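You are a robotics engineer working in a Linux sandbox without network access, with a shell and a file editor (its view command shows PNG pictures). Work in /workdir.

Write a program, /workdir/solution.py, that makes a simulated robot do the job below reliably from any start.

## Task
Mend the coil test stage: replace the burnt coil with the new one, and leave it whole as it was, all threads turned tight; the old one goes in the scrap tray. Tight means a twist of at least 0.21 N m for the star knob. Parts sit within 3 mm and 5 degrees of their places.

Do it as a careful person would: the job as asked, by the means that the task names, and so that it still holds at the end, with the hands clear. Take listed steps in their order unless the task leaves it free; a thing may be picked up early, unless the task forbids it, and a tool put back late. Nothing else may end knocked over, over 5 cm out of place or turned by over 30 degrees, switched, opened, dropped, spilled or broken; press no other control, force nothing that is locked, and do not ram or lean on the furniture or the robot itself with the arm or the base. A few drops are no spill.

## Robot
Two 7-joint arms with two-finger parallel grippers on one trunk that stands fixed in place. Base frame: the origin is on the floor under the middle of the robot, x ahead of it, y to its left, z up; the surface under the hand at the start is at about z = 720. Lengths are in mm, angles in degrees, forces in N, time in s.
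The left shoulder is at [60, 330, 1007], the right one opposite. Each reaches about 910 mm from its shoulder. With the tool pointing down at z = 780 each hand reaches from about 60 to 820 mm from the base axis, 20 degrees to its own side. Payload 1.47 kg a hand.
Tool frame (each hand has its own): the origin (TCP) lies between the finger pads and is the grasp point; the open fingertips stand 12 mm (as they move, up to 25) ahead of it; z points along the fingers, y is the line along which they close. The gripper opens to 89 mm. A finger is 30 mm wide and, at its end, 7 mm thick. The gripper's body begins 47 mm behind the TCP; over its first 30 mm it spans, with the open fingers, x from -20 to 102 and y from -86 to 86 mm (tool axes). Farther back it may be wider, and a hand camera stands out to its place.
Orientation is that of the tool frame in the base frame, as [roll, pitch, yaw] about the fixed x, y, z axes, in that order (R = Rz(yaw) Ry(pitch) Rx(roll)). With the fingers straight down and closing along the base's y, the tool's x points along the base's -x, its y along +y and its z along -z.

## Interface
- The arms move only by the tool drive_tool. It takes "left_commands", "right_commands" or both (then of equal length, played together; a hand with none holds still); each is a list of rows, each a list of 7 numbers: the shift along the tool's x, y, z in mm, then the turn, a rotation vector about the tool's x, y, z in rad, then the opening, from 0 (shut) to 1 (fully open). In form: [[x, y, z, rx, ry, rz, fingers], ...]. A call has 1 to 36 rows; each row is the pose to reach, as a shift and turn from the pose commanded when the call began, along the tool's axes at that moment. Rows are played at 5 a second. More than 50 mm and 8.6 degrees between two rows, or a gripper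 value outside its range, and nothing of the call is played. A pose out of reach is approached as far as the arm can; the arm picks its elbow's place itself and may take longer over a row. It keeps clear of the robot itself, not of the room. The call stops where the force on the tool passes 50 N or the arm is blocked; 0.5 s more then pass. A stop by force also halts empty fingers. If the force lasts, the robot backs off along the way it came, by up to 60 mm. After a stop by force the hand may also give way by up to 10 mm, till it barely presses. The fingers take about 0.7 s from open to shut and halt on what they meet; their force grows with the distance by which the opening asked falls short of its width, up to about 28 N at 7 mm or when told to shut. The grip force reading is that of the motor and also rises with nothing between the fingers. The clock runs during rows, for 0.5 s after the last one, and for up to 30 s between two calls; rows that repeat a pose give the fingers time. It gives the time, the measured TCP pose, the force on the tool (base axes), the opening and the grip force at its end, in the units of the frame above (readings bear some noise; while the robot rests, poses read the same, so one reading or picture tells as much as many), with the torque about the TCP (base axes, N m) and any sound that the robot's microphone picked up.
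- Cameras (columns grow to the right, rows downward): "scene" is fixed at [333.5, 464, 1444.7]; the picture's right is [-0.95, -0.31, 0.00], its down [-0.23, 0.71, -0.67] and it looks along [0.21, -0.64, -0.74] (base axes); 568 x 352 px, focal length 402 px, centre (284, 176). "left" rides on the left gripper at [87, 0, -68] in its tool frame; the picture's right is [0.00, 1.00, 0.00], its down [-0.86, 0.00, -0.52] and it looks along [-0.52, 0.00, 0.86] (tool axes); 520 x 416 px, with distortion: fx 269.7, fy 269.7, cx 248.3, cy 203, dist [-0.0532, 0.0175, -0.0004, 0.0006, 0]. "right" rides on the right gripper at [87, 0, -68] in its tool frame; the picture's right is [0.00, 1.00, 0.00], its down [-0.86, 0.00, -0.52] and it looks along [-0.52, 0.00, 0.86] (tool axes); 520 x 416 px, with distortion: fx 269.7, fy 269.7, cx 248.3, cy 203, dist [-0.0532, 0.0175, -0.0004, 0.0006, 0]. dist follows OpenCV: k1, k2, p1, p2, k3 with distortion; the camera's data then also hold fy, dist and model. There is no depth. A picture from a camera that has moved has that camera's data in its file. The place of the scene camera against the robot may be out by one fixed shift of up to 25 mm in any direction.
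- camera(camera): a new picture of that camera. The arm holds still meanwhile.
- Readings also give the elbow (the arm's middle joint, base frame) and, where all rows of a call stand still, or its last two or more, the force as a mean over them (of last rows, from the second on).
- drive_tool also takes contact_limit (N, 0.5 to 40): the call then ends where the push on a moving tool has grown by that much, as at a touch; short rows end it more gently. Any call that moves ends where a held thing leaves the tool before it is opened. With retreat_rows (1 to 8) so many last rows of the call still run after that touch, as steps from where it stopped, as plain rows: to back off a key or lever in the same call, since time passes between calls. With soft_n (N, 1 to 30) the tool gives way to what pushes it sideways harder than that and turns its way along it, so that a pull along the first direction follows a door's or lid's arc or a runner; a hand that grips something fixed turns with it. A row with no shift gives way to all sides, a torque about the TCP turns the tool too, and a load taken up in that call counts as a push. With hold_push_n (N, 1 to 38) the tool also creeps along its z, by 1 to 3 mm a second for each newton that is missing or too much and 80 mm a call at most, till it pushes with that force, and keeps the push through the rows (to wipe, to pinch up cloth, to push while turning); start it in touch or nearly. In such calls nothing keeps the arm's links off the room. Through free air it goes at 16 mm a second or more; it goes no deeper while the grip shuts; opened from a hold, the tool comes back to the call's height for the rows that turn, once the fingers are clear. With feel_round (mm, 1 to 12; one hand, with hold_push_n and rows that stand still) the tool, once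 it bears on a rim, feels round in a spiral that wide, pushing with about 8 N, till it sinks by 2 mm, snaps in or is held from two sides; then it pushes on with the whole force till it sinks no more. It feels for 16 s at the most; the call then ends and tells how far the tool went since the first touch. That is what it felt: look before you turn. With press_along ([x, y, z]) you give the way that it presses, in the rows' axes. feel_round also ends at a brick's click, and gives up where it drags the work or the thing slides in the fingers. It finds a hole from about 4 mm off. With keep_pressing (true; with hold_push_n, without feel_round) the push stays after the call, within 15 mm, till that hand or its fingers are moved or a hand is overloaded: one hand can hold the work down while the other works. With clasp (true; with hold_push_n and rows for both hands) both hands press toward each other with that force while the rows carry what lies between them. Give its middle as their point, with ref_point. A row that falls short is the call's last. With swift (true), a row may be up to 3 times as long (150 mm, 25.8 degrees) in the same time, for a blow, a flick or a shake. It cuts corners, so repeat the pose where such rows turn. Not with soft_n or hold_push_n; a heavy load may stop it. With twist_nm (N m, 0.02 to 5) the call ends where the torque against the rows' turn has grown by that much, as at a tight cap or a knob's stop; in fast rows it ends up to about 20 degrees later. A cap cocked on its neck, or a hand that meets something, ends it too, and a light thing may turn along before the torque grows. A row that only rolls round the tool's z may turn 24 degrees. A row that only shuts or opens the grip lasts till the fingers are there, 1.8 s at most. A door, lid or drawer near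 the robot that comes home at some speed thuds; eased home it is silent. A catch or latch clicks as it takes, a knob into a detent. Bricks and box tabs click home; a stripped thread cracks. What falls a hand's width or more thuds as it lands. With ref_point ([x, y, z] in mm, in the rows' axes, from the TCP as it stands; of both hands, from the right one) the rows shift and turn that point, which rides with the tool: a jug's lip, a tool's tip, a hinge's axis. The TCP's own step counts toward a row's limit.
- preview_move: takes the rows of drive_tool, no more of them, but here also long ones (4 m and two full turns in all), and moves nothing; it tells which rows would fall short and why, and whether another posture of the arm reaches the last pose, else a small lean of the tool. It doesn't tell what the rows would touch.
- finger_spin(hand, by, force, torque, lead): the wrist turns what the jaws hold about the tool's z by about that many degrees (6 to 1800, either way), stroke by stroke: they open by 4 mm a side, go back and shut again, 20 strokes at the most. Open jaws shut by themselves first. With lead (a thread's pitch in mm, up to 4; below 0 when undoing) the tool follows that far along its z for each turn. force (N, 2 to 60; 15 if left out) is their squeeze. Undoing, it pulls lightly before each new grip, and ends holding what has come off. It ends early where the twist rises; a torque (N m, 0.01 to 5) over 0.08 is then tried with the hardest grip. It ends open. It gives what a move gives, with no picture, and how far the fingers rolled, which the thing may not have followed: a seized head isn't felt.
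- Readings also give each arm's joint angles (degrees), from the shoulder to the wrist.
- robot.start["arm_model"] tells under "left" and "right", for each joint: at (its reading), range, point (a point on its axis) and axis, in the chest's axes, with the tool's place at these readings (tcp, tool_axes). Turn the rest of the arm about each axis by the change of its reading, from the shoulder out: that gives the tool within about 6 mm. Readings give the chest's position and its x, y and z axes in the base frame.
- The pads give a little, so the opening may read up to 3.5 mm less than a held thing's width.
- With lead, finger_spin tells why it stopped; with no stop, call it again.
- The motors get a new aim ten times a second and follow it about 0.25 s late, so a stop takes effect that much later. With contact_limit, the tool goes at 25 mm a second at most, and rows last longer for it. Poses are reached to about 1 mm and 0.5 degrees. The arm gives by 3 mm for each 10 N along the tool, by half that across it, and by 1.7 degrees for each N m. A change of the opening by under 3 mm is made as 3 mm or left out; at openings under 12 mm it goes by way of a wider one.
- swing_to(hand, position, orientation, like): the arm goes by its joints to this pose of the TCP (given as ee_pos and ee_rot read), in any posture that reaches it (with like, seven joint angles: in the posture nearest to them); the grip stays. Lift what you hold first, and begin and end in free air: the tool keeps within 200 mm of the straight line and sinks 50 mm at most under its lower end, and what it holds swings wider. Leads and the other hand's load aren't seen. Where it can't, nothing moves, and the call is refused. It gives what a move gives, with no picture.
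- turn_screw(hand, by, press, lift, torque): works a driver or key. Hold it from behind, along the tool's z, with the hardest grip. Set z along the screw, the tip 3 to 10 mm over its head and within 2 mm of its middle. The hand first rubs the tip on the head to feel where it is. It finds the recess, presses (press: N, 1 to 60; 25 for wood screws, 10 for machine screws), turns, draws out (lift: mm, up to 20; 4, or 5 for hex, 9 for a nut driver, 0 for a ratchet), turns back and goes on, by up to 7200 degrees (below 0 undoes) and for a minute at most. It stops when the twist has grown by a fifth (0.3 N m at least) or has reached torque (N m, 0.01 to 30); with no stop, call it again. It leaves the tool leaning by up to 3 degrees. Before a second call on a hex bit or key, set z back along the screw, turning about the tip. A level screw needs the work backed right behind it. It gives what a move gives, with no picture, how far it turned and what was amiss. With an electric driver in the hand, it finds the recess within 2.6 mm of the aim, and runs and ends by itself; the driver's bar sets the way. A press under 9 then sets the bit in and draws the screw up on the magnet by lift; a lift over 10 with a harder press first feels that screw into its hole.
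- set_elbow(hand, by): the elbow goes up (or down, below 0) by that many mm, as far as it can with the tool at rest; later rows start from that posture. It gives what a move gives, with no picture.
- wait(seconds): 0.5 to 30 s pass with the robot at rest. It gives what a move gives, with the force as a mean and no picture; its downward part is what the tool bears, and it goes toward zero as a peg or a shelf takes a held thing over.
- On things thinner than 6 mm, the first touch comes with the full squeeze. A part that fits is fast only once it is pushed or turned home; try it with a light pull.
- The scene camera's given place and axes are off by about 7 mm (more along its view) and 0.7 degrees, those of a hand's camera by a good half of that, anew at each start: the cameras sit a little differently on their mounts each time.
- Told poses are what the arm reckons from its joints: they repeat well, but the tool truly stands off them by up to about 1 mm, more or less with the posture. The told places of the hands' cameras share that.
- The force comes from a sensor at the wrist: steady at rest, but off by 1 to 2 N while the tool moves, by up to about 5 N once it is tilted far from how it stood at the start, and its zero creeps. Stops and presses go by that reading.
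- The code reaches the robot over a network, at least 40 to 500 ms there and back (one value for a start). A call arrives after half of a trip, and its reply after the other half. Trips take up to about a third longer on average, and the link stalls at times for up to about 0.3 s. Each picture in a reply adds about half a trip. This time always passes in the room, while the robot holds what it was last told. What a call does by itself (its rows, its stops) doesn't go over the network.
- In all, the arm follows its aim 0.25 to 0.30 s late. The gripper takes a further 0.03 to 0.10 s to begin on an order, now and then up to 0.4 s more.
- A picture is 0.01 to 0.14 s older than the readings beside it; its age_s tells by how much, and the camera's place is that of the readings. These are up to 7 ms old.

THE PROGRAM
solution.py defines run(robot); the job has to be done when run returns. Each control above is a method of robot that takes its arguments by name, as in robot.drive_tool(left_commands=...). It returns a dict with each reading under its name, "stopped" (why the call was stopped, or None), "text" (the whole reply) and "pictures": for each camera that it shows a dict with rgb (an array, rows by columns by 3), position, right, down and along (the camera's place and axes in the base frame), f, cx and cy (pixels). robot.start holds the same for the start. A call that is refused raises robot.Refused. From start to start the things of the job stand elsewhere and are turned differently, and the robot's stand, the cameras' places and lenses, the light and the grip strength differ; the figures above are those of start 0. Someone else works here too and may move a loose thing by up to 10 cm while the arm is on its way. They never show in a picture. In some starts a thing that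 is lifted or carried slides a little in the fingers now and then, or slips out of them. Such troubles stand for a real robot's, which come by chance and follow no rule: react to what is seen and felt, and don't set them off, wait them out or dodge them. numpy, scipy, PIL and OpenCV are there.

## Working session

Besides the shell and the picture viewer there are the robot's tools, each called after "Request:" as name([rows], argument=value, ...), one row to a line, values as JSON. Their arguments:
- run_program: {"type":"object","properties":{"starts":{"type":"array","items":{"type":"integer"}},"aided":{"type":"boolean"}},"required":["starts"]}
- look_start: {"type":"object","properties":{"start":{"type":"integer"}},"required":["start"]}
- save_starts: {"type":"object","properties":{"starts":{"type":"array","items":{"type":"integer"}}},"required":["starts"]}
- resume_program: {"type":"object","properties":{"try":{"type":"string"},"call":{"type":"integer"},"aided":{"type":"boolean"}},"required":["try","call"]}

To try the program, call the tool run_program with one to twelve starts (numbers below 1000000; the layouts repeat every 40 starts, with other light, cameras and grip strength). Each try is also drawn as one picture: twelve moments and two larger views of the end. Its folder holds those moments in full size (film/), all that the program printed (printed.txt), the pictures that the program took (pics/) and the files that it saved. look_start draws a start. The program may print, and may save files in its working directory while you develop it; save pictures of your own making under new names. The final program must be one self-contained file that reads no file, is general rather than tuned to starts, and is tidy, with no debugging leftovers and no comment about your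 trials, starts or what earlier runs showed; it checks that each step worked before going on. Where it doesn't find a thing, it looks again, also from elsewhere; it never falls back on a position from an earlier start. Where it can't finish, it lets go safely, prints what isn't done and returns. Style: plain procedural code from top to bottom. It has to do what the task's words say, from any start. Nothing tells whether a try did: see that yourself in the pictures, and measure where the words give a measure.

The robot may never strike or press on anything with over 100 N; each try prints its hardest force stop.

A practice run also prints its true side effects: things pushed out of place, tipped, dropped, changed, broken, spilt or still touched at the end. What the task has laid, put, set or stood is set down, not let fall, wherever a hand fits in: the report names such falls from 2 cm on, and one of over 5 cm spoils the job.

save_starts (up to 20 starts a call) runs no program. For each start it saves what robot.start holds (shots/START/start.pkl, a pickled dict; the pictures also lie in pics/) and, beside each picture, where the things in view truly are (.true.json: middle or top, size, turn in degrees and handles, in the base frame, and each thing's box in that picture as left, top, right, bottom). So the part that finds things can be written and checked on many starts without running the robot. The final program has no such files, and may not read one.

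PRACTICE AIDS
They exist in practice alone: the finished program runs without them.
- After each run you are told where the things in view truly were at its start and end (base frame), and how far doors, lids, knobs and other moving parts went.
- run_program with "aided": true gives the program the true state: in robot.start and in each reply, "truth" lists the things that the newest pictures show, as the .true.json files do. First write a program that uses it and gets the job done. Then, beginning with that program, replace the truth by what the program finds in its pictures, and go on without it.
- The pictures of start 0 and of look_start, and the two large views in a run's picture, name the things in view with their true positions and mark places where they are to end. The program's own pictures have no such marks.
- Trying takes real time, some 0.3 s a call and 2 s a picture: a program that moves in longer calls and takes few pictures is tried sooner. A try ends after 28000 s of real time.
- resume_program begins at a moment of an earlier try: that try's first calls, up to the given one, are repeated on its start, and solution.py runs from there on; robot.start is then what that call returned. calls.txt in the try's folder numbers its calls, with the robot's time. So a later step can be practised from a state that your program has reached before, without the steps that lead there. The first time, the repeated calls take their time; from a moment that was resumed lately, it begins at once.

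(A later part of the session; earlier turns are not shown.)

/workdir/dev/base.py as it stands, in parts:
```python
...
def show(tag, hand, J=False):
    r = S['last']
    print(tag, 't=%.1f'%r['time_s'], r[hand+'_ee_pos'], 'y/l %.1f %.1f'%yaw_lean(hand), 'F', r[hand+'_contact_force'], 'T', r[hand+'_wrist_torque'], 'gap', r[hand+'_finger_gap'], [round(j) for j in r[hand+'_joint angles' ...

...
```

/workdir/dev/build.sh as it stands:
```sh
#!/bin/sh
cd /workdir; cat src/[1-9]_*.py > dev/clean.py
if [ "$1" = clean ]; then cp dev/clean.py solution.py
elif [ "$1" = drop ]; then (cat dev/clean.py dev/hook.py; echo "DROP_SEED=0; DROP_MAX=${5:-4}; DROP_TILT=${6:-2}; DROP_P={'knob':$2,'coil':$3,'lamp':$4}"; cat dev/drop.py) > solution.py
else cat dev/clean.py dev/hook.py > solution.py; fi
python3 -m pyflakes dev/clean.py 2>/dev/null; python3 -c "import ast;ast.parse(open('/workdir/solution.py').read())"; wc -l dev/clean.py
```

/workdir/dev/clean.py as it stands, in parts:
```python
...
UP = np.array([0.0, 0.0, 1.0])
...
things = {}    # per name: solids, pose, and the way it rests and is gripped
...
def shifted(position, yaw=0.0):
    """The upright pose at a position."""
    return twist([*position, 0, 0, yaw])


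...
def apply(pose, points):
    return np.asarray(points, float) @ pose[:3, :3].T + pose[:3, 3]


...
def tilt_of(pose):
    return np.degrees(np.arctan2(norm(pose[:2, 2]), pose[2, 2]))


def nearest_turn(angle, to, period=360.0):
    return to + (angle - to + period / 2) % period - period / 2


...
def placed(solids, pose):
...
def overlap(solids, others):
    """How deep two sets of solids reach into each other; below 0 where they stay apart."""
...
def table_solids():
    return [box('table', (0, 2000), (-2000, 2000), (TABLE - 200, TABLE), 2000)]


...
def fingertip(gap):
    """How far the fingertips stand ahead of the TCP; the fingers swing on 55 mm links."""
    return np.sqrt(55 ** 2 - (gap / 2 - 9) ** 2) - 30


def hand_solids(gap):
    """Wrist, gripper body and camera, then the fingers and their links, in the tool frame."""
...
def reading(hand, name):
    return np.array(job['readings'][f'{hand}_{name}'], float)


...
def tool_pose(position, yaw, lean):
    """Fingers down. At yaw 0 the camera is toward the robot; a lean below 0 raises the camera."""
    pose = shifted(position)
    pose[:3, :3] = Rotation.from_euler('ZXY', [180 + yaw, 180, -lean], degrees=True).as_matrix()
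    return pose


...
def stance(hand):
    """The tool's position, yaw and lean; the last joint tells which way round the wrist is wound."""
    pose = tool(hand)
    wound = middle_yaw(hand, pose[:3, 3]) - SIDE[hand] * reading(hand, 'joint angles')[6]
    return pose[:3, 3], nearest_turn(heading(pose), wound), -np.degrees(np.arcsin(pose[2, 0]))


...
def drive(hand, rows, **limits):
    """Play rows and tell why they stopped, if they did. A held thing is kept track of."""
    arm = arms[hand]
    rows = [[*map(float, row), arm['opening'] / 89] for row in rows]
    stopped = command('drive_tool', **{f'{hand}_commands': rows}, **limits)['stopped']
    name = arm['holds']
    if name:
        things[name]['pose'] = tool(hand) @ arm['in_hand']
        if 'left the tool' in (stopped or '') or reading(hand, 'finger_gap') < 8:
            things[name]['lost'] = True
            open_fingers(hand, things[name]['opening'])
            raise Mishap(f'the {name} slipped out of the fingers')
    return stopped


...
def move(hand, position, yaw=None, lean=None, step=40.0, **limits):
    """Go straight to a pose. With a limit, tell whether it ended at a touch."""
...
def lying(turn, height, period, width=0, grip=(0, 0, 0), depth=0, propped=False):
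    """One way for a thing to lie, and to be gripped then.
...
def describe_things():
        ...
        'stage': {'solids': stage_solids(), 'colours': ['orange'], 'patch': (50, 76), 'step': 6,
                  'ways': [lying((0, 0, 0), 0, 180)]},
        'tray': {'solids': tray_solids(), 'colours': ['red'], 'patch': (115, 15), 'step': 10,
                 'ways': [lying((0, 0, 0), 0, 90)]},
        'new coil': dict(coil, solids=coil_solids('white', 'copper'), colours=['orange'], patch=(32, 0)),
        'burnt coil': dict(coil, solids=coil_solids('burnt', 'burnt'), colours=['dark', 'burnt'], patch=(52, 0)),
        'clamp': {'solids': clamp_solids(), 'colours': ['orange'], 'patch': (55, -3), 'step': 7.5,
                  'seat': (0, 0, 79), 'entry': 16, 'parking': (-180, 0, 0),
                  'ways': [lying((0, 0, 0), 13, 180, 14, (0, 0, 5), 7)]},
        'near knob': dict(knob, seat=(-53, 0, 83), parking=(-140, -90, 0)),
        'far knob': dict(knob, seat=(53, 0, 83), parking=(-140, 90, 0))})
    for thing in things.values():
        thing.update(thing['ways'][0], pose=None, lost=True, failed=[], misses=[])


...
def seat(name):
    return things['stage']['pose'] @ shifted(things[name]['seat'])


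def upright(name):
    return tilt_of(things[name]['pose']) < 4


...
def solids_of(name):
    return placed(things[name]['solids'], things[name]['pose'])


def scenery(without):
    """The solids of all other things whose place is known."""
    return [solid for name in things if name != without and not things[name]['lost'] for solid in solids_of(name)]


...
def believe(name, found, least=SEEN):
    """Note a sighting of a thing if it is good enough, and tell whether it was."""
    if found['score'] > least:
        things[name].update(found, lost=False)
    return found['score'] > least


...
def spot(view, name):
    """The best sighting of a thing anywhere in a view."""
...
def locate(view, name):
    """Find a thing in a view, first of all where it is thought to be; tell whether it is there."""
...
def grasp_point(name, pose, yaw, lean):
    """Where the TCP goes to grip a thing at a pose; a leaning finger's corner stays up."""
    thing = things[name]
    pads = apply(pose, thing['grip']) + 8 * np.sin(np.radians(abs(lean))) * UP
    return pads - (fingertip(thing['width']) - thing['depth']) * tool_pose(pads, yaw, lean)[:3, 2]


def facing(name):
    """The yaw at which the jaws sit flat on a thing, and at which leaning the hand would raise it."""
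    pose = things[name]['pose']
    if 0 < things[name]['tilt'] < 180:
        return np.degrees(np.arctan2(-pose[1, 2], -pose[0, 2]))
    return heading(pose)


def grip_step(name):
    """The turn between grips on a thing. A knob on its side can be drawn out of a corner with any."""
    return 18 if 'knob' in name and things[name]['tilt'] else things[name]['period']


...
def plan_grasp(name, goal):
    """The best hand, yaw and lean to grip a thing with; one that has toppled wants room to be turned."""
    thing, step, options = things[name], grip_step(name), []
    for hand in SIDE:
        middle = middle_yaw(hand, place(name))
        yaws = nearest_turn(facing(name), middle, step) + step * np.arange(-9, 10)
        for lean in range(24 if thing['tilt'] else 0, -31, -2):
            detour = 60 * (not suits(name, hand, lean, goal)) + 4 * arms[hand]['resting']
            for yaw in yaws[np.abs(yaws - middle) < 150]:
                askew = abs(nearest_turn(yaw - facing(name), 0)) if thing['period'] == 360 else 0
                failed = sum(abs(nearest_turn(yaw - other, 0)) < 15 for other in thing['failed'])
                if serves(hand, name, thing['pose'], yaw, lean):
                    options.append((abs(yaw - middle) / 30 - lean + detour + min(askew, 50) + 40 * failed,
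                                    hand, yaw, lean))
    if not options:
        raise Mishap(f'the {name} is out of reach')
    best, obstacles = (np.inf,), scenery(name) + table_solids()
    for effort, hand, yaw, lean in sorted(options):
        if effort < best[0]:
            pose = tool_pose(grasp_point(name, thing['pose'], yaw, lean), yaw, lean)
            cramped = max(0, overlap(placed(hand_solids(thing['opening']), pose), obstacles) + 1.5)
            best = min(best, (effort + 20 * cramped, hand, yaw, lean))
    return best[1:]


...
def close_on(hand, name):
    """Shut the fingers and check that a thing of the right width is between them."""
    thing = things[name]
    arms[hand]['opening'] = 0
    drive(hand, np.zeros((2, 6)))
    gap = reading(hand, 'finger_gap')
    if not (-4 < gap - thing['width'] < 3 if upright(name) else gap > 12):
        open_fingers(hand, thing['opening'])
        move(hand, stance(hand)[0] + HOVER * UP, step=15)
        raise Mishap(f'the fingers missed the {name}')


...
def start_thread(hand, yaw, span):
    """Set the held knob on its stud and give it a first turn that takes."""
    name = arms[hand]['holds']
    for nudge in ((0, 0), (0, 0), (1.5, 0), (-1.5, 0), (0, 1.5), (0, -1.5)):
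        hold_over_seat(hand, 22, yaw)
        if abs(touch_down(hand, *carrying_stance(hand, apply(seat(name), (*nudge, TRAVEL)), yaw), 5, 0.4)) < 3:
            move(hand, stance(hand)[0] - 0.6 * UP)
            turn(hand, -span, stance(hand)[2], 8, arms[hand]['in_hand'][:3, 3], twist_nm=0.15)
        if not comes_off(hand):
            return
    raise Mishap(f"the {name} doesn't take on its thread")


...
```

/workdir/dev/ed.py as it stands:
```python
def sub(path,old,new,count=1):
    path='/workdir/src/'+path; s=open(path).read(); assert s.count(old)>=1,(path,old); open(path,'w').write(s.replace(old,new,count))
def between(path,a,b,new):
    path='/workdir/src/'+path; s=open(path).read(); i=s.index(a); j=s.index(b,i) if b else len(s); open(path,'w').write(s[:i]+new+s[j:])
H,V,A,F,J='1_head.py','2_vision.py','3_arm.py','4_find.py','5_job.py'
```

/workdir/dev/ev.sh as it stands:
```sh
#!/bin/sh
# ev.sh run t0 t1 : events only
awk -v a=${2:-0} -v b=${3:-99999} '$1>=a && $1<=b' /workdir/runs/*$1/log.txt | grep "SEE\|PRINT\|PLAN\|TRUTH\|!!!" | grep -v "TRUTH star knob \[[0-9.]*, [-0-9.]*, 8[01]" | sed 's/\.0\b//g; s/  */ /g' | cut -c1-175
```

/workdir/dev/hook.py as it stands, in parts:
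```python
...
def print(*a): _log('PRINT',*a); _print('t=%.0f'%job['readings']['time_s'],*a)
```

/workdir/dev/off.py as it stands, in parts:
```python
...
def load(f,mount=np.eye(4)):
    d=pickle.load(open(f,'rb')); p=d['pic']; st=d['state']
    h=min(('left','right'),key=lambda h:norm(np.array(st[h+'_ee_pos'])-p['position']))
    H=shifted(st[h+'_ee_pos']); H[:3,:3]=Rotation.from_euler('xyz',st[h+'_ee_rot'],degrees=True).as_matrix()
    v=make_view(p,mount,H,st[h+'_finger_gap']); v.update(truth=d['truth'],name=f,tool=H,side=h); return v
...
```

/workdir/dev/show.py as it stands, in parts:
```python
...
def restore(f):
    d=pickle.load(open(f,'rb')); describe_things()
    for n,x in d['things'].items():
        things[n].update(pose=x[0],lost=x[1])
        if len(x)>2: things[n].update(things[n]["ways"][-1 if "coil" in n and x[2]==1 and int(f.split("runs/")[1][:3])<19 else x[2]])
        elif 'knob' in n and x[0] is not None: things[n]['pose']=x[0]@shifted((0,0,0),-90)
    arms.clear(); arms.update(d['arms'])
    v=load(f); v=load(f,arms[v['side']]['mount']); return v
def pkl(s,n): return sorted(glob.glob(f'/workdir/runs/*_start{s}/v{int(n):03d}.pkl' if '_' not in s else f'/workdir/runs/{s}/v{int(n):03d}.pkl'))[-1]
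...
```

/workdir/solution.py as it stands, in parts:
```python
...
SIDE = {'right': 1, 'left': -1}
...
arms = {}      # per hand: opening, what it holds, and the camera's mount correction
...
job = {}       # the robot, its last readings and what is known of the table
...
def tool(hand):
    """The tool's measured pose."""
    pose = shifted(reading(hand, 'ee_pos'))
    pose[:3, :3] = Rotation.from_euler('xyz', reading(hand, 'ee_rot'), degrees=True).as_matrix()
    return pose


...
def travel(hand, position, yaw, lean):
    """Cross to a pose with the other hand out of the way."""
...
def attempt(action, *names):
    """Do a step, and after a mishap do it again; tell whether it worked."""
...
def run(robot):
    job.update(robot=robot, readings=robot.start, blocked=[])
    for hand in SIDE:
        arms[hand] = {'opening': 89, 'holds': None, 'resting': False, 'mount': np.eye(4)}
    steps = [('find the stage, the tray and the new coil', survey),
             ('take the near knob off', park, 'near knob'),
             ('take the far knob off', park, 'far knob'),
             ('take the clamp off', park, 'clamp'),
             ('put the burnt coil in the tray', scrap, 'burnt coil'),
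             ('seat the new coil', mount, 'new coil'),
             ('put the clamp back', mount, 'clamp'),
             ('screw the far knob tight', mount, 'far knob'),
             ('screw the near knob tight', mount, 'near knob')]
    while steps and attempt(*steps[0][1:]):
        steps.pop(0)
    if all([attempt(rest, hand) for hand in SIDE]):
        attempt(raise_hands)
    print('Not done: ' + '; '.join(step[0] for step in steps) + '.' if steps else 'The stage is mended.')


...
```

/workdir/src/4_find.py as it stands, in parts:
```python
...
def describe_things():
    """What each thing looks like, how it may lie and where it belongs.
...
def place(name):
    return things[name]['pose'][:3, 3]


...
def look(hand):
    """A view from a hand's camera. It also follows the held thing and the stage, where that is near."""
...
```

```bash
cd /workdir && for r in runs/01[789]_* runs/020_*; do awk -v r=$r '/PLAN .* knob .* way 180/ {p=1; pl=$0} p && /close_on/ {g=$0; p=2} p==2 && /slipped|let_go/ {split(g,a," "); n=split(g,b,"] "); print r, a[1], substr(b[2],1,24), ($0 ~ /slipped/ ? "SLIP " $1 : "ok"); p=0}' $r/log.txt; done; grep -n "PRINT" runs/020_start233/log.txt | head -20
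```

```text
runs/017_start205 906.3 y136.7 l23.9 g16.8 F [0. ok
runs/018_start200 291.6 y-106.7 l23.6 g16.6 F [- ok
runs/018_start205 384.4 y62.2 l24.2 g16.8 F [-0. ok
runs/018_start211 252.4 y-160.6 l24.0 g16.7 F [0 SLIP 256.6
runs/019_start211 206.2 y-155.6 l-0.1 g30.8 F [0 ok
runs/020_start233 952.2 y-179.5 l24.4 g16.8 F [0 SLIP 960.3
runs/020_start233 997.2 y-139.0 l23.9 g16.8 F [0 SLIP 1006.4
runs/020_start233 1045.5 y-111.4 l24.1 g16.8 F [1 ok
runs/020_start249 792.0 y-161.2 l24.1 g16.7 F [0 ok
334: 590.1 PRINT FORCED DROP burnt coil [595.8, 224.0, 894.7]
342: 596.7 PRINT Trouble: the burnt coil slipped out of the fingers.
366: 627.9 PRINT FORCED DROP burnt coil [553.7, 169.8, 889.7]
374: 634.2 PRINT Trouble: the burnt coil slipped out of the fingers.
447: 743.6 PRINT FORCED DROP new coil [665.7, -3.1, 891.4]
455: 749.2 PRINT Trouble: the new coil slipped out of the fingers.
479: 777.8 PRINT Trouble: the new coil slipped out of the fingers.
530: 844.8 PRINT FORCED DROP new coil [558.4, 36.7, 886.4]
537: 851.1 PRINT Trouble: the new coil slipped out of the fingers.
616: 960.3 PRINT Trouble: the far knob slipped out of the fingers.
652:1006.4 PRINT Trouble: the far knob slipped out of the fingers.
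894:1449.9 PRINT The far knob is tight at 0.35 N m.
985:1613.9 PRINT The near knob is tight at 0.36 N m.
990:1626.2 PRINT The stage is mended.
```

```bash
cd /workdir && export OMP_NUM_THREADS=1 OPENBLAS_NUM_THREADS=1; cat > /tmp/e.py <<'EOF'
exec(open('/workdir/dev/ed.py').read())
sub(J,'''    """The turn between grips on a thing. A knob on its side can be drawn out of a corner with any."""
    return 18 if 'knob' in name and things[name]['tilt'] else things[name]['period']
''','''    """The turn between grips on a thing. A toppled knob or coil can be drawn out of a corner with any."""
    return 15 if things[name]['tilt'] and name != 'clamp' else things[name]['period']
''')
sub(J,'''        yaws = nearest_turn(facing(name), middle, step) + step * np.arange(-9, 10)''','''        yaws = nearest_turn(facing(name), middle, step) + step * np.arange(-10, 11)''')
sub(J,'''                askew = abs(nearest_turn(yaw - facing(name), 0)) if thing['period'] == 360 else 0
''','''                askew = abs(nearest_turn(yaw - facing(name), 0, thing['period']))
''')
sub(J,'''    best, obstacles = (np.inf,), scenery(name) + table_solids()
''','''    best, obstacles = (np.inf,), scenery(name) + solids_of(name) + table_solids()
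''')
sub(J,'''if upright(name) else gap > 12):''','''if upright(name) else gap > 7):''')
sub(A,'''reading(hand, 'finger_gap') < 8:''','''reading(hand, 'finger_gap') < 7:''')
sub(F,'''                  'ways': [lying((0, 0, 0), 13, 180, 14, (0, 0, 5), 7)]},''','''                  'ways': [lying((0, 0, 0), 13, 180, 14, (0, 0, 5), 7),
                           lying((130, 0, 0), 14, 360, 10, (0, 18, -9), 6)]},''')
EOF
python3 /tmp/e.py; sh dev/build.sh; python3 - <<'EOF'
import sys; sys.argv=['x']
exec(open('/workdir/dev/show.py').read().split("if __name__")[0])
v=restore(pkl('020_start214',21)); name='burnt coil'; print(locate(v,name), things[name]['tilt'], facing(name))
for k in range(3):
    t0=time.time(); r=plan_grasp(name,shifted((502,233,749))); h,y,l=r
    P=tool_pose(grasp_point(name,things[name]['pose'],y,l),y,l)
    print(r,round(time.time()-t0,1),overlap(placed(hand_solids(things[name]['opening']),P),scenery(name)),overlap(placed(hand_solids(things[name]['opening']),P),solids_of(name))); things[name]['failed'].append(y)
for n in (33,34,35,39,40,41,42,43):
    v=restore(pkl('020_start221',n)); name='clamp'; r=spot(v,name); print(n,round(r['score'],2),r.get('tilt'),'pose' in r and (r['pose'][:3,3].round(1),round(tilt_of(r['pose']))))
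believe(name,r); print(facing(name)); h,y,l=plan_grasp(name,seat(name)); P=tool_pose(grasp_point(name,things[name]['pose'],y,l),y,l)
print(h,y,l,overlap(placed(hand_solids(things[name]['opening']),P),solids_of(name)),overlap(placed(hand_solids(8),P),solids_of(name)[1:2]), apply(inv(things[name]['pose'])@P,[(-15,0,fingertip(10)),(15,0,fingertip(10))]).round(1))
EOF
grep -n " 54[01]\.\| 56[34]\." runs/020_start221/calls.txt | head -5;  grep -n " 56[34]\." runs/020_start214/calls.txt | head -3
```

```text
1381 dev/clean.py
True 35.0 149.80399535596104
('left', np.float64(164.80399535596104), -8) 0.3 -5.154418846988847 -1.473893727827317
('right', np.float64(-15.196004644038965), 24) 0.7 -3.6232989187462863 -4.886255970924765
('right', np.float64(-0.19600464403896467), 24) 0.7 -10.221393945937535 -1.7840377727230816
33 0.88 130.0 (array([502.1,  38.8, 734. ]), 130)
34 0.87 130.0 (array([501.9,  38.3, 734. ]), 130)
35 0.53 130.0 (array([499.1,  29.2, 734. ]), 130)
39 0.86 130.0 (array([501.1,  38.1, 734. ]), 130)
40 0.91 130.0 (array([502.3,  38.3, 734. ]), 130)
41 0.91 130.0 (array([503.5,  36. , 734. ]), 130)
42 0.96 130.0 (array([503.4,  35. , 734. ]), 130)
43 0.84 130.0 (array([504.4,  35.5, 735.5]), 130)
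-16.91648080454992
right -16.916480804549906 24 -3.2381908240547546 0.15869862445626381 [[  0.1  10.5 -23.8]
 [ -0.   18.9   5. ]]
335:335 541.3 s drive_tool
346:346 564.8 s drive_tool
276:276 563.8 s drive_tool
```

```bash
cd /workdir && cat > dev/mkresume.py <<'EOF'
# mkresume.py run vNo firststep lostname : solution.py that resumes with the beliefs saved in a picture's pickle
import sys,pickle,base64,subprocess
run,n,step,lost=sys.argv[1:5]
subprocess.run(['sh','/workdir/dev/build.sh'])
d=pickle.load(open(f'/workdir/runs/{run}/v{int(n):03d}.pkl','rb'))
st={'things':{k:(None if v[0] is None else v[0].tolist(),bool(v[1])) for k,v in d['things'].items()},'mount':{h:a['mount'].tolist() for h,a in d['arms'].items()}}
s=open('/workdir/solution.py').read()
s=s.replace("    while steps and attempt(","    steps = steps[:1] + steps[%d:]\n    while steps and attempt("%int(step))
s+=f'''
_ST={st!r}
def survey():
    describe_things()
    for k,(p,l) in _ST['things'].items(): things[k].update(pose=np.array(p),lost=l)
    for k in {lost.split(',')!r}:
        if k: things[k]['lost']=True
    for h in SIDE: arms[h].update(mount=np.array(_ST['mount'][h]),calibrated=True,opening=float(reading(h,'finger_gap')))
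    hand=min(SIDE,key=lambda s:norm(tool(s)[:2,3]-place('stage')[:2]))
    travel(hand, apply(things['stage']['pose'], (-185, 0, 240)), -180 * SIDE[hand], 0)
    job['front'] = look(hand)
'''
open('/workdir/solution.py','w').write(s)
EOF
sed -i 's/(0, 18, -9), 6)/(0, 18, -9), 7)/' src/4_find.py; python3 dev/mkresume.py 020_start221 33 6 clamp
```

```text
1381 dev/clean.py
```

Request:
resume_program(try="020_start221", call=335, aided=true)

```text
start 221: the program ran to its end; ended at 992 s after 262 calls; force stops 1, the hardest at 50 N; side effects: none; picture: runs/021_start221/film.png
truly, at the start (base frame, mm): new coil middle [721.0, -185.0, 745.0], turned 26.0 degrees; coil clamp middle [615.0, 0.0, 799.0], turned -90.0 degrees; star knob middle [562.0, 0.0, 803.0], turned -90.0 degrees; star knob middle [668.0, 0.0, 803.0], turned -90.0 degrees; burnt coil middle [615.0, 0.0, 761.0], turned -90.0 degrees; scrap top [514.0, 261.0, 724.0], turned -119.0 degrees; scrap tray middle [514.0, 261.0, 735.0], turned -119.0 degrees; terminal block middle [545.0, -415.0, 741.0], turned -90.0 degrees; blue relay middle [615.0, -415.0, 744.0], turned -90.0 degrees; blue relay middle [545.0, -475.0, 744.0], turned 0.0 degrees; left parts holder middle [580.0, -445.0, 728.0], turned -90.0 degrees
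truly, at the end (base frame, mm): new coil middle [615.0, 0.0, 761.0], turned -89.0 degrees; coil clamp middle [616.0, 0.0, 799.0], turned -90.0 degrees; star knob middle [562.0, 0.0, 803.0], turned -33.0 degrees; star knob middle [668.0, 0.0, 803.0], turned -10.0 degrees; burnt coil middle [514.0, 260.0, 749.0], turned -90.0 degrees; scrap top [514.0, 261.0, 724.0], turned -119.0 degrees; scrap tray middle [514.0, 261.0, 735.0], turned -119.0 degrees; terminal block middle [545.0, -415.0, 741.0], turned -90.0 degrees; blue relay middle [615.0, -415.0, 744.0], turned -90.0 degrees; blue relay middle [545.0, -475.0, 744.0], turned 0.0 degrees; left parts holder middle [580.0, -445.0, 728.0], turned -90.0 degrees; yellow fuse middle [615.0, -475.0, 741.0], turned 0.0 degrees; red magnet middle [465.0, 550.0, 730.0], turned -90.0 degrees; leaflet middle [838.0, 88.0, 853.0], turned -87.0 degrees
t=783 The far knob is tight at 0.34 N m.
t=816 Trouble: the right arm was stopped in row 1 (right hand): the force on the tool passed its limit at 50 N (the readings are from after the stop); the commanded pose is now the measured one.
t=980 The near knob is tight at 0.40 N m.
t=992 The stage is mended.
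```

```bash
cd /workdir && awk '$1>=784 && $1<=840' runs/021_start221/log.txt | cut -c1-175; sh dev/ev.sh 021_start221 540 640 | grep -v "knob\|burnt"
```

```text
 786.6 cross_to/fly/move r [477.6, -87.6, 855.9] y-135.1 l-0.0 g44.4 F [0.3, 0.0, -0.4] Tz 0.01 J [16, 11, 14, 123, -4, 45, -11] 
 789.9 travel/cross_to/move r [476.8, -87.6, 795.1] y-135.5 l-0.0 g44.4 F [0.3, 0.0, -0.1] Tz 0.01 J [17, 18, 13, 125, -6, 37, -9] 
 791.0 LOOK v012 right stage ([615.3, 0.8], 0.23)
 791.0   SEE v012 refit near knob 0.95 ([476.9, -87.2, 729.0], -172.0, 'tilt', 0.0) TRUE [([477.0, -89.0, 729.0], 134.0, 0)] 0.1s
 792.8 come_down/cross_to/move r [476.9, -86.5, 779.9] y-136.0 l-0.0 g44.8 F [0.3, 0.0, -0.2] Tz 0.01 J [17, 20, 12, 125, -7, 34, -8] 
 794.7 come_down/cross_to/move r [476.6, -87.4, 750.5] y-136.0 l0.0 g44.4 F [0.2, 0.0, -0.1] Tz 0.01 J [18, 24, 11, 125, -9, 30, -6] 
 797.6 fetch/take_up/close_on r [476.5, -87.5, 750.7] y-136.0 l-0.0 g30.8 F [0.2, -0.1, 0.0] Tz 0.01 J [18, 24, 11, 125, -9, 30, -6] 
 799.1 take_up/lift/move r [476.2, -87.3, 764.1] y-136.0 l-0.1 g30.8 F [0.2, 0.1, -0.5] Tz 0.0 J [17, 22, 12, 125, -8, 32, -8] 
 800.4 hold_over_seat/cross_to/move r [476.8, -87.7, 856.0] y-136.0 l0.2 g30.8 F [0.2, 0.1, -0.4] Tz 0.01 J [16, 11, 14, 123, -4, 46, -10] 
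 803.9 cross_to/fly/move r [562.4, 0.8, 857.8] y-38.6 l-0.0 g30.8 F [0.2, 0.1, -0.4] Tz 0.0 J [11, 34, 27, 91, -17, 58, -97] 
 805.2 hold_over_seat/cross_to/move r [563.5, 0.6, 846.0] y-38.7 l-0.0 g30.8 F [0.4, 0.0, -0.3] Tz 0.0 J [11, 35, 26, 92, -18, 56, -96] 
 806.3 LOOK v013 right stage ([615.5, 1.3], 0.27)
 806.3   SEE v013 held True near knob 0.83 ([564.6, 0.3, 824.1], -77.8, 'tilt', 0.3) TRUE [([564.0, 0.0, 825.0], -129.0, 1)] 0.3s
 807.9 touch_down/cross_to/move r [560.4, 1.4, 837.4] y-38.7 l-0.0 g30.8 F [0.2, 0.2, -0.4] Tz 0.0 J [12, 35, 26, 93, -18, 55, -96] 
 809.9 touch_down/settle/move r [561.8, 0.7, 836.3] y-38.8 l-0.0 g30.8 F [0.3, 0.2, -0.4] Tz 0.0 J [12, 36, 26, 92, -18, 55, -96] 
 811.9 touch_down/settle/move r [561.2, 1.8, 837.6] y-38.2 l-0.0 g30.8 F [0.2, 0.1, -0.4] Tz 0.0 J [12, 35, 26, 92, -18, 55, -96] 
 814.6 start_thread/touch_down/move r [561.1, 0.8, 831.6] y-38.3 l0.0 g30.8 F [0.7, -0.4, -3.1] Tz 0.0 J [12, 36, 26, 93, -18, 55, -96] stopped in row 5 (right hand): the forc
 815.8 screw_on/start_thread/move r [560.5, -0.2, 833.1] y-38.4 l-0.0 g30.8 F [0.4, 0.3, -0.5] Tz 0.0 J [12, 36, 26, 92, -18, 56, -96] stopped in row 1 (right hand): the force
 815.8 PRINT Trouble: the right arm was stopped in row 1 (right hand): the force on the tool passed its limit at 50 N (the readings are from after the stop); the commanded pos
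 816.8 touch_down/cross_to/move r [560.8, 0.2, 856.6] y-38.3 l-0.2 g30.8 F [-0.1, -0.1, -0.7] Tz 0.01 J [11, 34, 27, 92, -17, 57, -97] 
 821.3 cross_to/fly/move r [477.6, -149.0, 858.8] y-179.9 l-0.2 g30.8 F [0.1, 0.2, -0.2] Tz 0.0 J [15, 5, 8, 129, -1, 44, 24] 
 825.6 touch_down/cross_to/move r [476.9, -149.2, 770.7] y-180.2 l0.1 g30.8 F [0.2, 0.1, -0.3] Tz 0.0 J [15, 17, 7, 132, -3, 30, 26] 
 830.7 set_down/touch_down/move r [476.5, -148.7, 749.9] y-180.2 l-0.0 g30.8 F [0.3, 0.1, 0.0] Tz 0.0 J [16, 20, 6, 132, -4, 27, 27] stopped in row 17 (right hand): the force 
 832.0 set_down/let_go/open_fingers r [476.5, -148.7, 749.9] y-180.2 l-0.0 g44.4 F [0.2, 0.0, -0.2] Tz 0.0 J [16, 20, 6, 132, -4, 27, 27] 
 833.5 set_down/let_go/move r [476.8, -148.6, 795.0] y-180.2 l0.1 g44.4 F [0.3, 0.0, -0.5] Tz 0.0 J [16, 13, 7, 131, -3, 35, 26] 
 834.6 LOOK v014 right stage ([615.5, 1.3], 0.27)
 834.6   SEE v014 refit near knob 0.96 ([475.7, -147.4, 729.0], 141.9, 'tilt', 0.0) TRUE [([475.0, -148.0, 729.0], 88.0, 0)] 0.1s
 834.6   PLAN near knob right -146.1 0 way 0.0 0.0s
 836.1 travel/cross_to/move r [476.6, -148.5, 856.0] y-180.2 l-0.0 g44.4 F [0.4, 0.1, -0.1] Tz 0.0 J [15, 6, 8, 129, -1, 44, 24] 
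 837.8 cross_to/fly/move r [476.2, -147.6, 856.4] y-145.8 l0.1 g44.4 F [0.1, -0.1, -0.2] Tz -0.01 J [13, 6, 10, 129, -1, 44, -9] 
 542.3 TRUTH new coil [615, 0, 761] -89 90 held []
 542.3 TRUTH coil clamp [502, 37, 734] 160 130 held []
 542.3 TRUTH scrap tray [514, 261, 735] -119 0 held []
 549.7 SEE v002 spot clamp 0.00 TRUE [([502, 37, 734], 160, 130)] 0.0s
 555 SEE v003 spot clamp 0.85 ([501.9, 37.6, 734], 70, 'tilt', 130) TRUE [([502, 37, 734], 160, 130)] 2.3s
 555 PLAN clamp right -20 24 way 130 0.0s
 565.1 SEE v004 refit clamp 0.83 ([502.1, 38.3, 734], 70.1, 'tilt', 130) TRUE [([502, 37, 734], 160, 130)] 0.1s
 565.1 SEE v004 spot clamp 0.83 ([501.8, 38.6, 734], 71.1, 'tilt', 130) TRUE [([502, 37, 734], 160, 130)] 2.1s
 579.1 TRUTH coil clamp [502, 38, 755] 160 130 held ['clamp']
 580.7 TRUTH coil clamp [501, 38, 839] 160 130 held ['clamp']
 583.4 TRUTH coil clamp [386, -41, 839] 90 106 held ['clamp']
 584.3 TRUTH coil clamp [386, -40, 836] 89 106 held ['clamp']
 585.2 TRUTH coil clamp [386, -40, 846] 89 106 held ['clamp']
 587.5 TRUTH coil clamp [385, -9, 869] -90 51 held ['clamp']
 592.4 TRUTH coil clamp [386, -9, 766] -90 51 held ['clamp']
 597.5 TRUTH coil clamp [386, -9, 746] -90 51 held ['clamp']
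 598.8 TRUTH coil clamp [385, -21, 733] -90 0 held []
 604.7 SEE v005 spot clamp 0.95 ([385.1, -19.8, 733], 0.6, 'tilt', 0) TRUE [([385, -21, 733], -90, 0)] 1.6s
 604.7 PLAN clamp right -179.4 0 way 0 0.0s
 614.9 SEE v006 refit clamp 0.99 ([385.5, -19.4, 733], 0.5, 'tilt', 0) TRUE [([385, -21, 733], -90, 0)] 0.0s
 628.5 SEE v007 held True clamp 0.93 ([615, 2.8, 828.8], 0.4, 'tilt', 0.3) TRUE [([615, 2, 829], -90, 0)] 0.2s
```

```bash
cd /workdir && grep -h -A2 "start_thread/touch_down/move" runs/019_*/log.txt runs/020_*/log.txt runs/021_*/log.txt | grep -v "^--" | sed 's/J \[.*\] //; s/stopped in row \([0-9]*\) (\(right\|left\) hand): the force on the tool/@\1/' | cut -c1-150 | head -60; grep -l "passed its limit" runs/*/log.txt; grep -n "81[456]\." runs/021_start221/calls.txt
```

```text
1144.2 start_thread/touch_down/move r [716.6, -52.0, 832.9] y-102.7 l-10.2 g30.8 F [1.2, 0.2, 0.1] Tz -0.01 @8 changed by as much as 
1145.0 screw_on/start_thread/move r [716.5, -51.9, 832.9] y-102.8 l-10.1 g30.8 F [1.1, 0.6, 1.3] Tz -0.01 
1149.1 screw_on/start_thread/turn r [715.2, -48.2, 832.2] y-210.9 l-10.2 g30.8 F [-5.4, -1.2, 1.2] Tz -0.01 
1398.9 start_thread/touch_down/move r [609.5, -47.7, 833.6] y-45.1 l6.0 g30.5 F [0.0, 0.7, -0.7] Tz -0.02 @4 changed by as much as 
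1399.7 screw_on/start_thread/move r [609.5, -47.7, 833.7] y-45.1 l6.0 g30.5 F [0.1, 0.8, -0.7] Tz -0.02 
1406.0 screw_on/start_thread/turn r [611.6, -51.8, 831.3] y-261.4 l5.8 g30.5 F [3.1, 2.6, -4.6] Tz 0.01 
 672.7 start_thread/touch_down/move r [668.3, 0.5, 831.0] y-43.7 l0.1 g30.7 F [-0.4, -2.3, 0.4] Tz -0.01 @7 changed by as much as 
 673.5 screw_on/start_thread/move r [668.3, 0.5, 831.0] y-43.6 l0.1 g30.7 F [0.1, -2.4, 0.3] Tz 0.01 
 679.7 screw_on/start_thread/turn r [667.7, 0.5, 830.2] y-259.7 l0.1 g30.7 F [5.3, 4.0, -2.0] Tz 0.02 
 817.0 start_thread/touch_down/move r [562.1, 0.4, 831.6] y-38.8 l-0.3 g30.7 F [-0.1, -0.3, -0.5] Tz -0.01 @6 changed by as much as 
 817.9 screw_on/start_thread/move r [561.9, 0.4, 831.6] y-38.8 l-0.0 g30.7 F [2.5, 0.2, -1.0] Tz 0.01 
 824.1 screw_on/start_thread/turn r [561.9, 0.4, 831.0] y-254.9 l-0.0 g30.7 F [3.0, 1.0, -0.8] Tz 0.03 
1149.5 start_thread/touch_down/move r [715.9, -3.4, 833.0] y-117.6 l-14.3 g30.0 F [0.7, 0.4, 0.5] Tz 0.0 @8 changed by as much as 
1150.4 screw_on/start_thread/move r [715.9, -3.4, 833.0] y-117.5 l-14.3 g30.0 F [0.2, 0.2, 1.5] Tz 0.02 
1153.1 screw_on/start_thread/turn r [713.7, 1.1, 832.9] y-189.3 l-14.2 g30.0 F [-1.6, 3.7, 2.0] Tz 0.04 
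1486.7 start_thread/touch_down/move r [612.4, -0.1, 831.6] y-41.1 l0.5 g30.9 F [0.9, 0.4, 0.1] Tz 0.02 @5 changed by as much as 
1487.7 screw_on/start_thread/move r [612.4, -0.1, 831.6] y-41.1 l0.6 g30.9 F [0.7, 0.1, -0.2] Tz 0.02 
1494.0 screw_on/start_thread/turn r [612.0, 1.2, 830.6] y-257.4 l0.8 g30.9 F [0.1, 3.2, -1.9] Tz 0.04 
 735.2 start_thread/touch_down/move r [716.4, -53.5, 833.2] y-103.0 l-10.0 g30.8 F [0.5, 0.5, 0.6] Tz -0.02 @8 changed by as much as 
 736.0 screw_on/start_thread/move r [716.4, -53.5, 833.2] y-102.9 l-10.0 g30.8 F [2.4, 1.5, 1.6] Tz -0.01 
 739.5 screw_on/start_thread/turn r [714.4, -48.3, 833.2] y-210.8 l-10.3 g30.8 F [7.5, 4.3, 0.0] Tz 0.02 
 999.2 start_thread/touch_down/move r [611.3, -50.7, 830.6] y-44.7 l0.4 g30.8 F [3.9, 1.9, -0.4] Tz 0.0 @5 changed by as much as 
1000.1 screw_on/start_thread/move r [611.5, -50.5, 830.8] y-44.8 l0.3 g30.8 F [4.3, 2.1, -1.7] Tz 0.0 
1006.4 screw_on/start_thread/turn r [611.6, -50.2, 830.2] y-261.0 l0.3 g30.8 F [2.1, 2.8, 2.0] Tz 0.02 
 977.9 start_thread/touch_down/move r [667.0, -48.8, 831.1] y-47.5 l2.2 g30.8 F [0.8, 0.1, 0.8] Tz 0.05 @5 changed by as much as 
 979.0 screw_on/start_thread/move r [667.0, -48.7, 831.1] y-47.0 l2.3 g30.8 F [2.6, 1.9, 0.0] Tz 0.03 
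 985.5 screw_on/start_thread/turn r [668.4, -51.5, 830.4] y-263.3 l2.2 g30.8 F [1.7, -1.3, 0.7] Tz 0.03 
1143.3 start_thread/touch_down/move r [561.6, -49.5, 831.6] y-43.1 l-0.2 g30.8 F [-0.6, -0.2, 1.3] Tz 0.04 @5 changed by as much as 
1144.5 screw_on/start_thread/move r [561.5, -49.4, 831.5] y-43.2 l0.1 g30.8 F [-0.3, -0.2, 1.0] Tz 0.04 
1151.0 screw_on/start_thread/turn r [562.3, -51.2, 830.8] y-259.0 l0.0 g30.8 F [-1.2, -3.1, 1.9] Tz 0.06 
 906.0 start_thread/touch_down/move r [667.4, -49.3, 830.9] y-47.3 l0.4 g30.8 F [-0.1, -0.4, 0.1] Tz -0.01 @6 changed by as much as 
 907.0 screw_on/start_thread/move r [667.3, -49.4, 830.8] y-47.2 l0.4 g30.8 F [1.4, 0.5, -0.2] Tz 0.0 
 913.4 screw_on/start_thread/turn r [668.4, -51.8, 830.3] y-263.6 l0.6 g30.8 F [-4.3, -3.2, 1.5] Tz 0.01 
1121.1 start_thread/touch_down/move r [561.3, -49.4, 831.7] y-43.1 l-0.1 g30.8 F [-0.5, -0.2, 0.3] Tz -0.01 @5 changed by as much as 
1122.1 screw_on/start_thread/move r [561.3, -49.4, 831.6] y-43.1 l0.0 g30.8 F [-0.1, 0.2, 0.6] Tz -0.01 
1128.5 screw_on/start_thread/turn r [562.2, -51.7, 831.0] y-259.3 l0.1 g30.8 F [0.6, -2.2, 2.5] Tz 0.01 
 670.4 start_thread/touch_down/move r [665.9, 2.3, 830.9] y-43.4 l3.9 g30.8 F [-0.2, -0.1, 0.2] Tz 0.0 @5 changed by as much as 
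 671.2 screw_on/start_thread/move r [665.9, 2.3, 830.9] y-43.4 l3.9 g30.8 F [-0.1, -0.1, 0.1] Tz 0.02 
 677.5 screw_on/start_thread/turn r [668.6, -2.1, 830.0] y-259.2 l3.7 g30.8 F [-3.0, -3.3, 1.2] Tz 0.05 
 814.6 start_thread/touch_down/move r [561.1, 0.8, 831.6] y-38.3 l0.0 g30.8 F [0.7, -0.4, -3.1] Tz 0.0 @5 changed by as much as 
 815.8 screw_on/start_thread/move r [560.5, -0.2, 833.1] y-38.4 l-0.0 g30.8 F [0.4, 0.3, -0.5] Tz 0.0 @1 passed its limit at 50
 815.8 PRINT Trouble: the right arm was @1 passed its limit at 50 N (the readings are from after the stop); the commanded pose is now the measured one
 863.8 start_thread/touch_down/move r [560.7, 1.7, 830.7] y-38.6 l-0.5 g30.4 F [0.3, -0.1, -0.1] Tz -0.01 @5 changed by as much as 
 864.7 screw_on/start_thread/move r [560.7, 1.7, 830.7] y-38.6 l-0.5 g30.0 F [0.2, -0.1, -0.1] Tz -0.03 
 871.0 screw_on/start_thread/turn r [562.3, -1.4, 830.0] y-254.6 l-0.4 g30.0 F [-4.6, -3.1, 1.8] Tz 0.02 
runs/021_start221/log.txt
497:497 814.6 s drive_tool
498:498 815.8 s drive_tool
499:499 816.8 s drive_tool
```

```bash
cd /workdir && cat > solution.py <<'EOF'
def run(robot):
    def show(t, r): print(t, r['time_s'], r['right_ee_pos'], r['right_contact_force'], r['right_wrist_torque'], r['right_finger_gap'], r['stopped'], [k for k in r if 'heard' in k], [t['centre'] for t in r.get('truth', []) if 'knob' in t['name']])
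    show('start', robot.start)
    r = robot.drive_tool(right_commands=[[0, 0, 0.6, 0, 0, 0, 0]]); show('push', r); print(r['text'][-700:])
    for i in range(3): show('wait', robot.wait(seconds=0.5))
EOF
```

```text
(no output)
```

Request:
resume_program(try="021_start221", call=497, aided=true)

```text
start 221: the program ran to its end; ended at 819 s after 4 calls; force stops 0; side effects: none; picture: runs/022_start221/film.png
truly, at the start (base frame, mm): new coil middle [721.0, -185.0, 745.0], turned 26.0 degrees; coil clamp middle [615.0, 0.0, 799.0], turned -90.0 degrees; star knob middle [562.0, 0.0, 803.0], turned -90.0 degrees; star knob middle [668.0, 0.0, 803.0], turned -90.0 degrees; burnt coil middle [615.0, 0.0, 761.0], turned -90.0 degrees; scrap top [514.0, 261.0, 724.0], turned -119.0 degrees; scrap tray middle [514.0, 261.0, 735.0], turned -119.0 degrees; terminal block middle [545.0, -415.0, 741.0], turned -90.0 degrees; blue relay middle [615.0, -415.0, 744.0], turned -90.0 degrees; blue relay middle [545.0, -475.0, 744.0], turned 0.0 degrees; left parts holder middle [580.0, -445.0, 728.0], turned -90.0 degrees
truly, at the end (base frame, mm): new coil middle [615.0, 0.0, 761.0], turned -89.0 degrees; coil clamp middle [615.0, 1.0, 799.0], turned -90.0 degrees; star knob middle [477.0, -89.0, 729.0], turned 134.0 degrees; star knob middle [668.0, 0.0, 803.0], turned -49.0 degrees; burnt coil middle [514.0, 260.0, 749.0], turned -90.0 degrees; scrap top [514.0, 261.0, 724.0], turned -119.0 degrees; scrap tray middle [514.0, 261.0, 735.0], turned -119.0 degrees; leaflet middle [838.0, 88.0, 853.0], turned -87.0 degrees; red magnet middle [465.0, 550.0, 730.0], turned -90.0 degrees; blue magnet middle [480.0, 605.0, 730.0], turned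 -90.0 degrees; thumb nut middle [595.0, 555.0, 727.0], turned -90.0 degrees; ball bearing middle [555.0, 655.0, 725.0], turned -90.0 degrees; thumb nut middle [625.0, 615.0, 727.0], turned -90.0 degrees; rotor sensor middle [705.0, 545.0, 737.0], turned -90.0 degrees; sensor holder middle [705.0, 545.0, 726.0], turned -90.0 degrees
start 815.0 [586.3, 68.1, 821.9] [0.3, 0.1, -0.1] [-0.01, 0.05, 0.0] 0.0 None [] [[477.0, -89.0, 729.0], [668.0, 0.0, 803.0]]
push 815.9 [586.3, 68.1, 821.9] [0.2, 0.2, 0.0] [-0.01, 0.04, 0.0] 0.0 None [] [[477.0, -89.0, 729.0], [668.0, 0.0, 803.0]]
t: [-179.8, 0.0, 0.0]
left_contact_force: [-0.1, -0.6, -0.5]
left_wrist_torque: [0.08, -0.01, -0.02]
left_finger_gap: 59.6
left_grasp_force: 0.0
left_joint angles: [-10.6, -21.2, -0.3, 132.5, -0.3, 68.6, -10.8]
left_elbow: [4.0, 320.0, 1299.1]
right_ee_pos: [586.3, 68.1, 821.9]
right_ee_rot: [179.9, 0.1, 102.5]
right_contact_force: [0.2, 0.2, 0.0]
right_wrist_torque: [-0.01, 0.04, 0.0]
right_finger_gap: 0.0
right_grasp_force: 22.8
right_joint angles: [24.0, 48.1, 19.9, 73.0, -16.9, 61.7, -56.7]
right_elbow: [282.0, -210.9, 1166.0]
right joints allow a turn about the tool's z of: [260.0, -130.0]
chest position: [0.0, 0.0, 1006.9]
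chest axes: [[1.0, 0.0, 0.0], [0.0, 1.0, 0.0], [0.0, 0.0, 1.0]]
wait 817.0 [586.3, 68.1, 821.9] [0.2, 0.2, 0.0] [-0.01, 0.05, 0.0] 0.0 None [] [[477.0, -89.0, 729.0], [668.0, 0.0, 803.0]]
wait 818.1 [586.3, 68.1, 821.9] [0.2, 0.2, 0.0] [-0.01, 0.05, 0.0] 0.0 None [] [[477.0, -89.0, 729.0], [668.0, 0.0, 803.0]]
wait 819.2 [586.3, 68.1, 821.9] [0.2, 0.2, 0.0] [-0.02, 0.05, 0.0] 0.0 None [] [[477.0, -89.0, 729.0], [668.0, 0.0, 803.0]]
```

```bash
cd /workdir && cat > /tmp/e.py <<'EOF'
exec(open('/workdir/dev/ed.py').read())
sub(J,'''            move(hand, stance(hand)[0] - 0.6 * UP)
''','''            move(hand, stance(hand)[0] - 0.6 * UP, contact_limit=8)
''')
EOF
python3 /tmp/e.py; python3 dev/mkresume.py 020_start214 19 4 "burnt coil"
```

```text
1381 dev/clean.py
```

Request:
resume_program(try="020_start214", call=276, aided=true)

```text
start 214: the program ran to its end; ended at 1224 s after 320 calls; force stops 0; side effects: none; picture: runs/023_start214/film.png
truly, at the start (base frame, mm): new coil middle [613.0, -243.0, 745.0], turned 111.0 degrees; coil clamp middle [665.0, 50.0, 799.0], turned -90.0 degrees; star knob middle [612.0, 50.0, 803.0], turned -90.0 degrees; star knob middle [718.0, 50.0, 803.0], turned -90.0 degrees; burnt coil middle [665.0, 50.0, 761.0], turned -90.0 degrees; scrap top [502.0, 233.0, 724.0], turned -80.0 degrees; scrap tray middle [502.0, 233.0, 735.0], turned -80.0 degrees; terminal block middle [595.0, -365.0, 741.0], turned -90.0 degrees; blue relay middle [665.0, -365.0, 744.0], turned -90.0 degrees; blue relay middle [595.0, -425.0, 744.0], turned 0.0 degrees; left parts holder middle [630.0, -395.0, 728.0], turned -90.0 degrees; yellow fuse middle [665.0, -425.0, 741.0], turned 0.0 degrees
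truly, at the end (base frame, mm): new coil middle [665.0, 50.0, 761.0], turned 90.0 degrees; coil clamp middle [665.0, 50.0, 799.0], turned -90.0 degrees; star knob middle [612.0, 50.0, 803.0], turned 77.0 degrees; star knob middle [718.0, 50.0, 803.0], turned -43.0 degrees; burnt coil middle [502.0, 234.0, 749.0], turned -90.0 degrees; scrap top [502.0, 233.0, 724.0], turned -80.0 degrees; scrap tray middle [502.0, 233.0, 735.0], turned -80.0 degrees; terminal block middle [595.0, -365.0, 741.0], turned -90.0 degrees; blue relay middle [595.0, -425.0, 744.0], turned 0.0 degrees; blue relay middle [665.0, -365.0, 744.0], turned -90.0 degrees; left parts holder middle [630.0, -395.0, 728.0], turned -90.0 degrees
t=1058 The far knob is tight at 0.37 N m.
t=1211 The near knob is tight at 0.39 N m.
t=1224 The stage is mended.
```

```bash
cd /workdir && sh dev/ev.sh 023_start214 560 760 | grep -v "refit \(near\|far\|clamp\|tray\|new\)" | head -30; sh dev/build.sh
```

```text
 564.9 TRUTH new coil [613, -243, 745] 111 0 held []
 564.9 TRUTH coil clamp [485, 40, 733] -90 0 held []
 564.9 TRUTH star knob [526, -40, 729] -161 0 held []
 564.9 TRUTH star knob [515, 119, 729] 143 0 held []
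 564.9 TRUTH burnt coil [652, 54, 770] -55 78 held []
 564.9 TRUTH scrap tray [502, 233, 735] -80 0 held []
 575.6 SEE v002 spot burnt coil 0.55 ([659.9, 52, 763], 70.2, 'tilt', 22.5) TRUE [([652, 54, 770], -55, 78)] 3.3s
 585.2 SEE v003 spot burnt coil 0.93 ([651.7, 52.5, 768.3], 34.6, 'tilt', 31.8) TRUE [([652, 54, 770], -55, 78)] 6.4s
 585.2 PLAN burnt coil left 164 -8 way 35 0.5s
 601.5 SEE v004 refit burnt coil 0.95 ([651.3, 53.3, 768.3], 34.5, 'tilt', 31.8) TRUE [([652, 54, 770], -55, 78)] 0.1s
 609.3 TRUTH burnt coil [653, 55, 770] -50 82 held []
 611.7 TRUTH burnt coil [652, 55, 793] -49 84 held ['burnt coil']
 613.3 TRUTH burnt coil [652, 55, 857] -49 84 held ['burnt coil']
 616.4 TRUTH burnt coil [427, -32, 855] -127 81 held ['burnt coil']
 617.9 TRUTH burnt coil [427, -32, 845] -128 80 held ['burnt coil']
 619 TRUTH burnt coil [427, -32, 859] -128 80 held ['burnt coil']
 621 TRUTH burnt coil [426, -51, 871] -115 100 held ['burnt coil']
 626.3 TRUTH burnt coil [427, -52, 765] -115 100 held ['burnt coil']
 631.3 TRUTH burnt coil [428, -52, 750] -115 101 held ['burnt coil']
 632.8 TRUTH burnt coil [430, -57, 745] -117 90 held []
 639.5 SEE v005 spot burnt coil 0.94 ([429.5, -57.9, 745], 151.1, 'tilt', 0) TRUE [([430, -57, 745], -117, 90)] 2.9s
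 639.5 PLAN burnt coil left 151.1 0 way 0 0.0s
 651 SEE v006 refit burnt coil 0.95 ([429.9, -57.6, 745], 152.4, 'tilt', 0) TRUE [([430, -57, 745], -117, 90)] 0.0s
 660.9 TRUTH burnt coil [430, -57, 774] -117 90 held ['burnt coil']
 663 TRUTH burnt coil [430, -57, 851] -117 90 held ['burnt coil']
 666.3 TRUTH burnt coil [500, 234, 852] -90 90 held ['burnt coil']
 667.7 SEE v007 held True burnt coil 0.97 ([500.8, 234.3, 851.7], 179.8, 'tilt', 0.2) TRUE [([500, 234, 851], -90, 90)] 0.1s
 672.7 TRUTH burnt coil [502, 234, 768] -90 90 held ['burnt coil']
 678 TRUTH burnt coil [502, 234, 749] -90 90 held ['burnt coil']
 682.5 SEE v008 refit burnt coil 0.94 ([502.1, 233.4, 749], -179.6, 'tilt', 0) TRUE [([502, 234, 749], -90, 90)] 0.1s
1381 dev/clean.py
```

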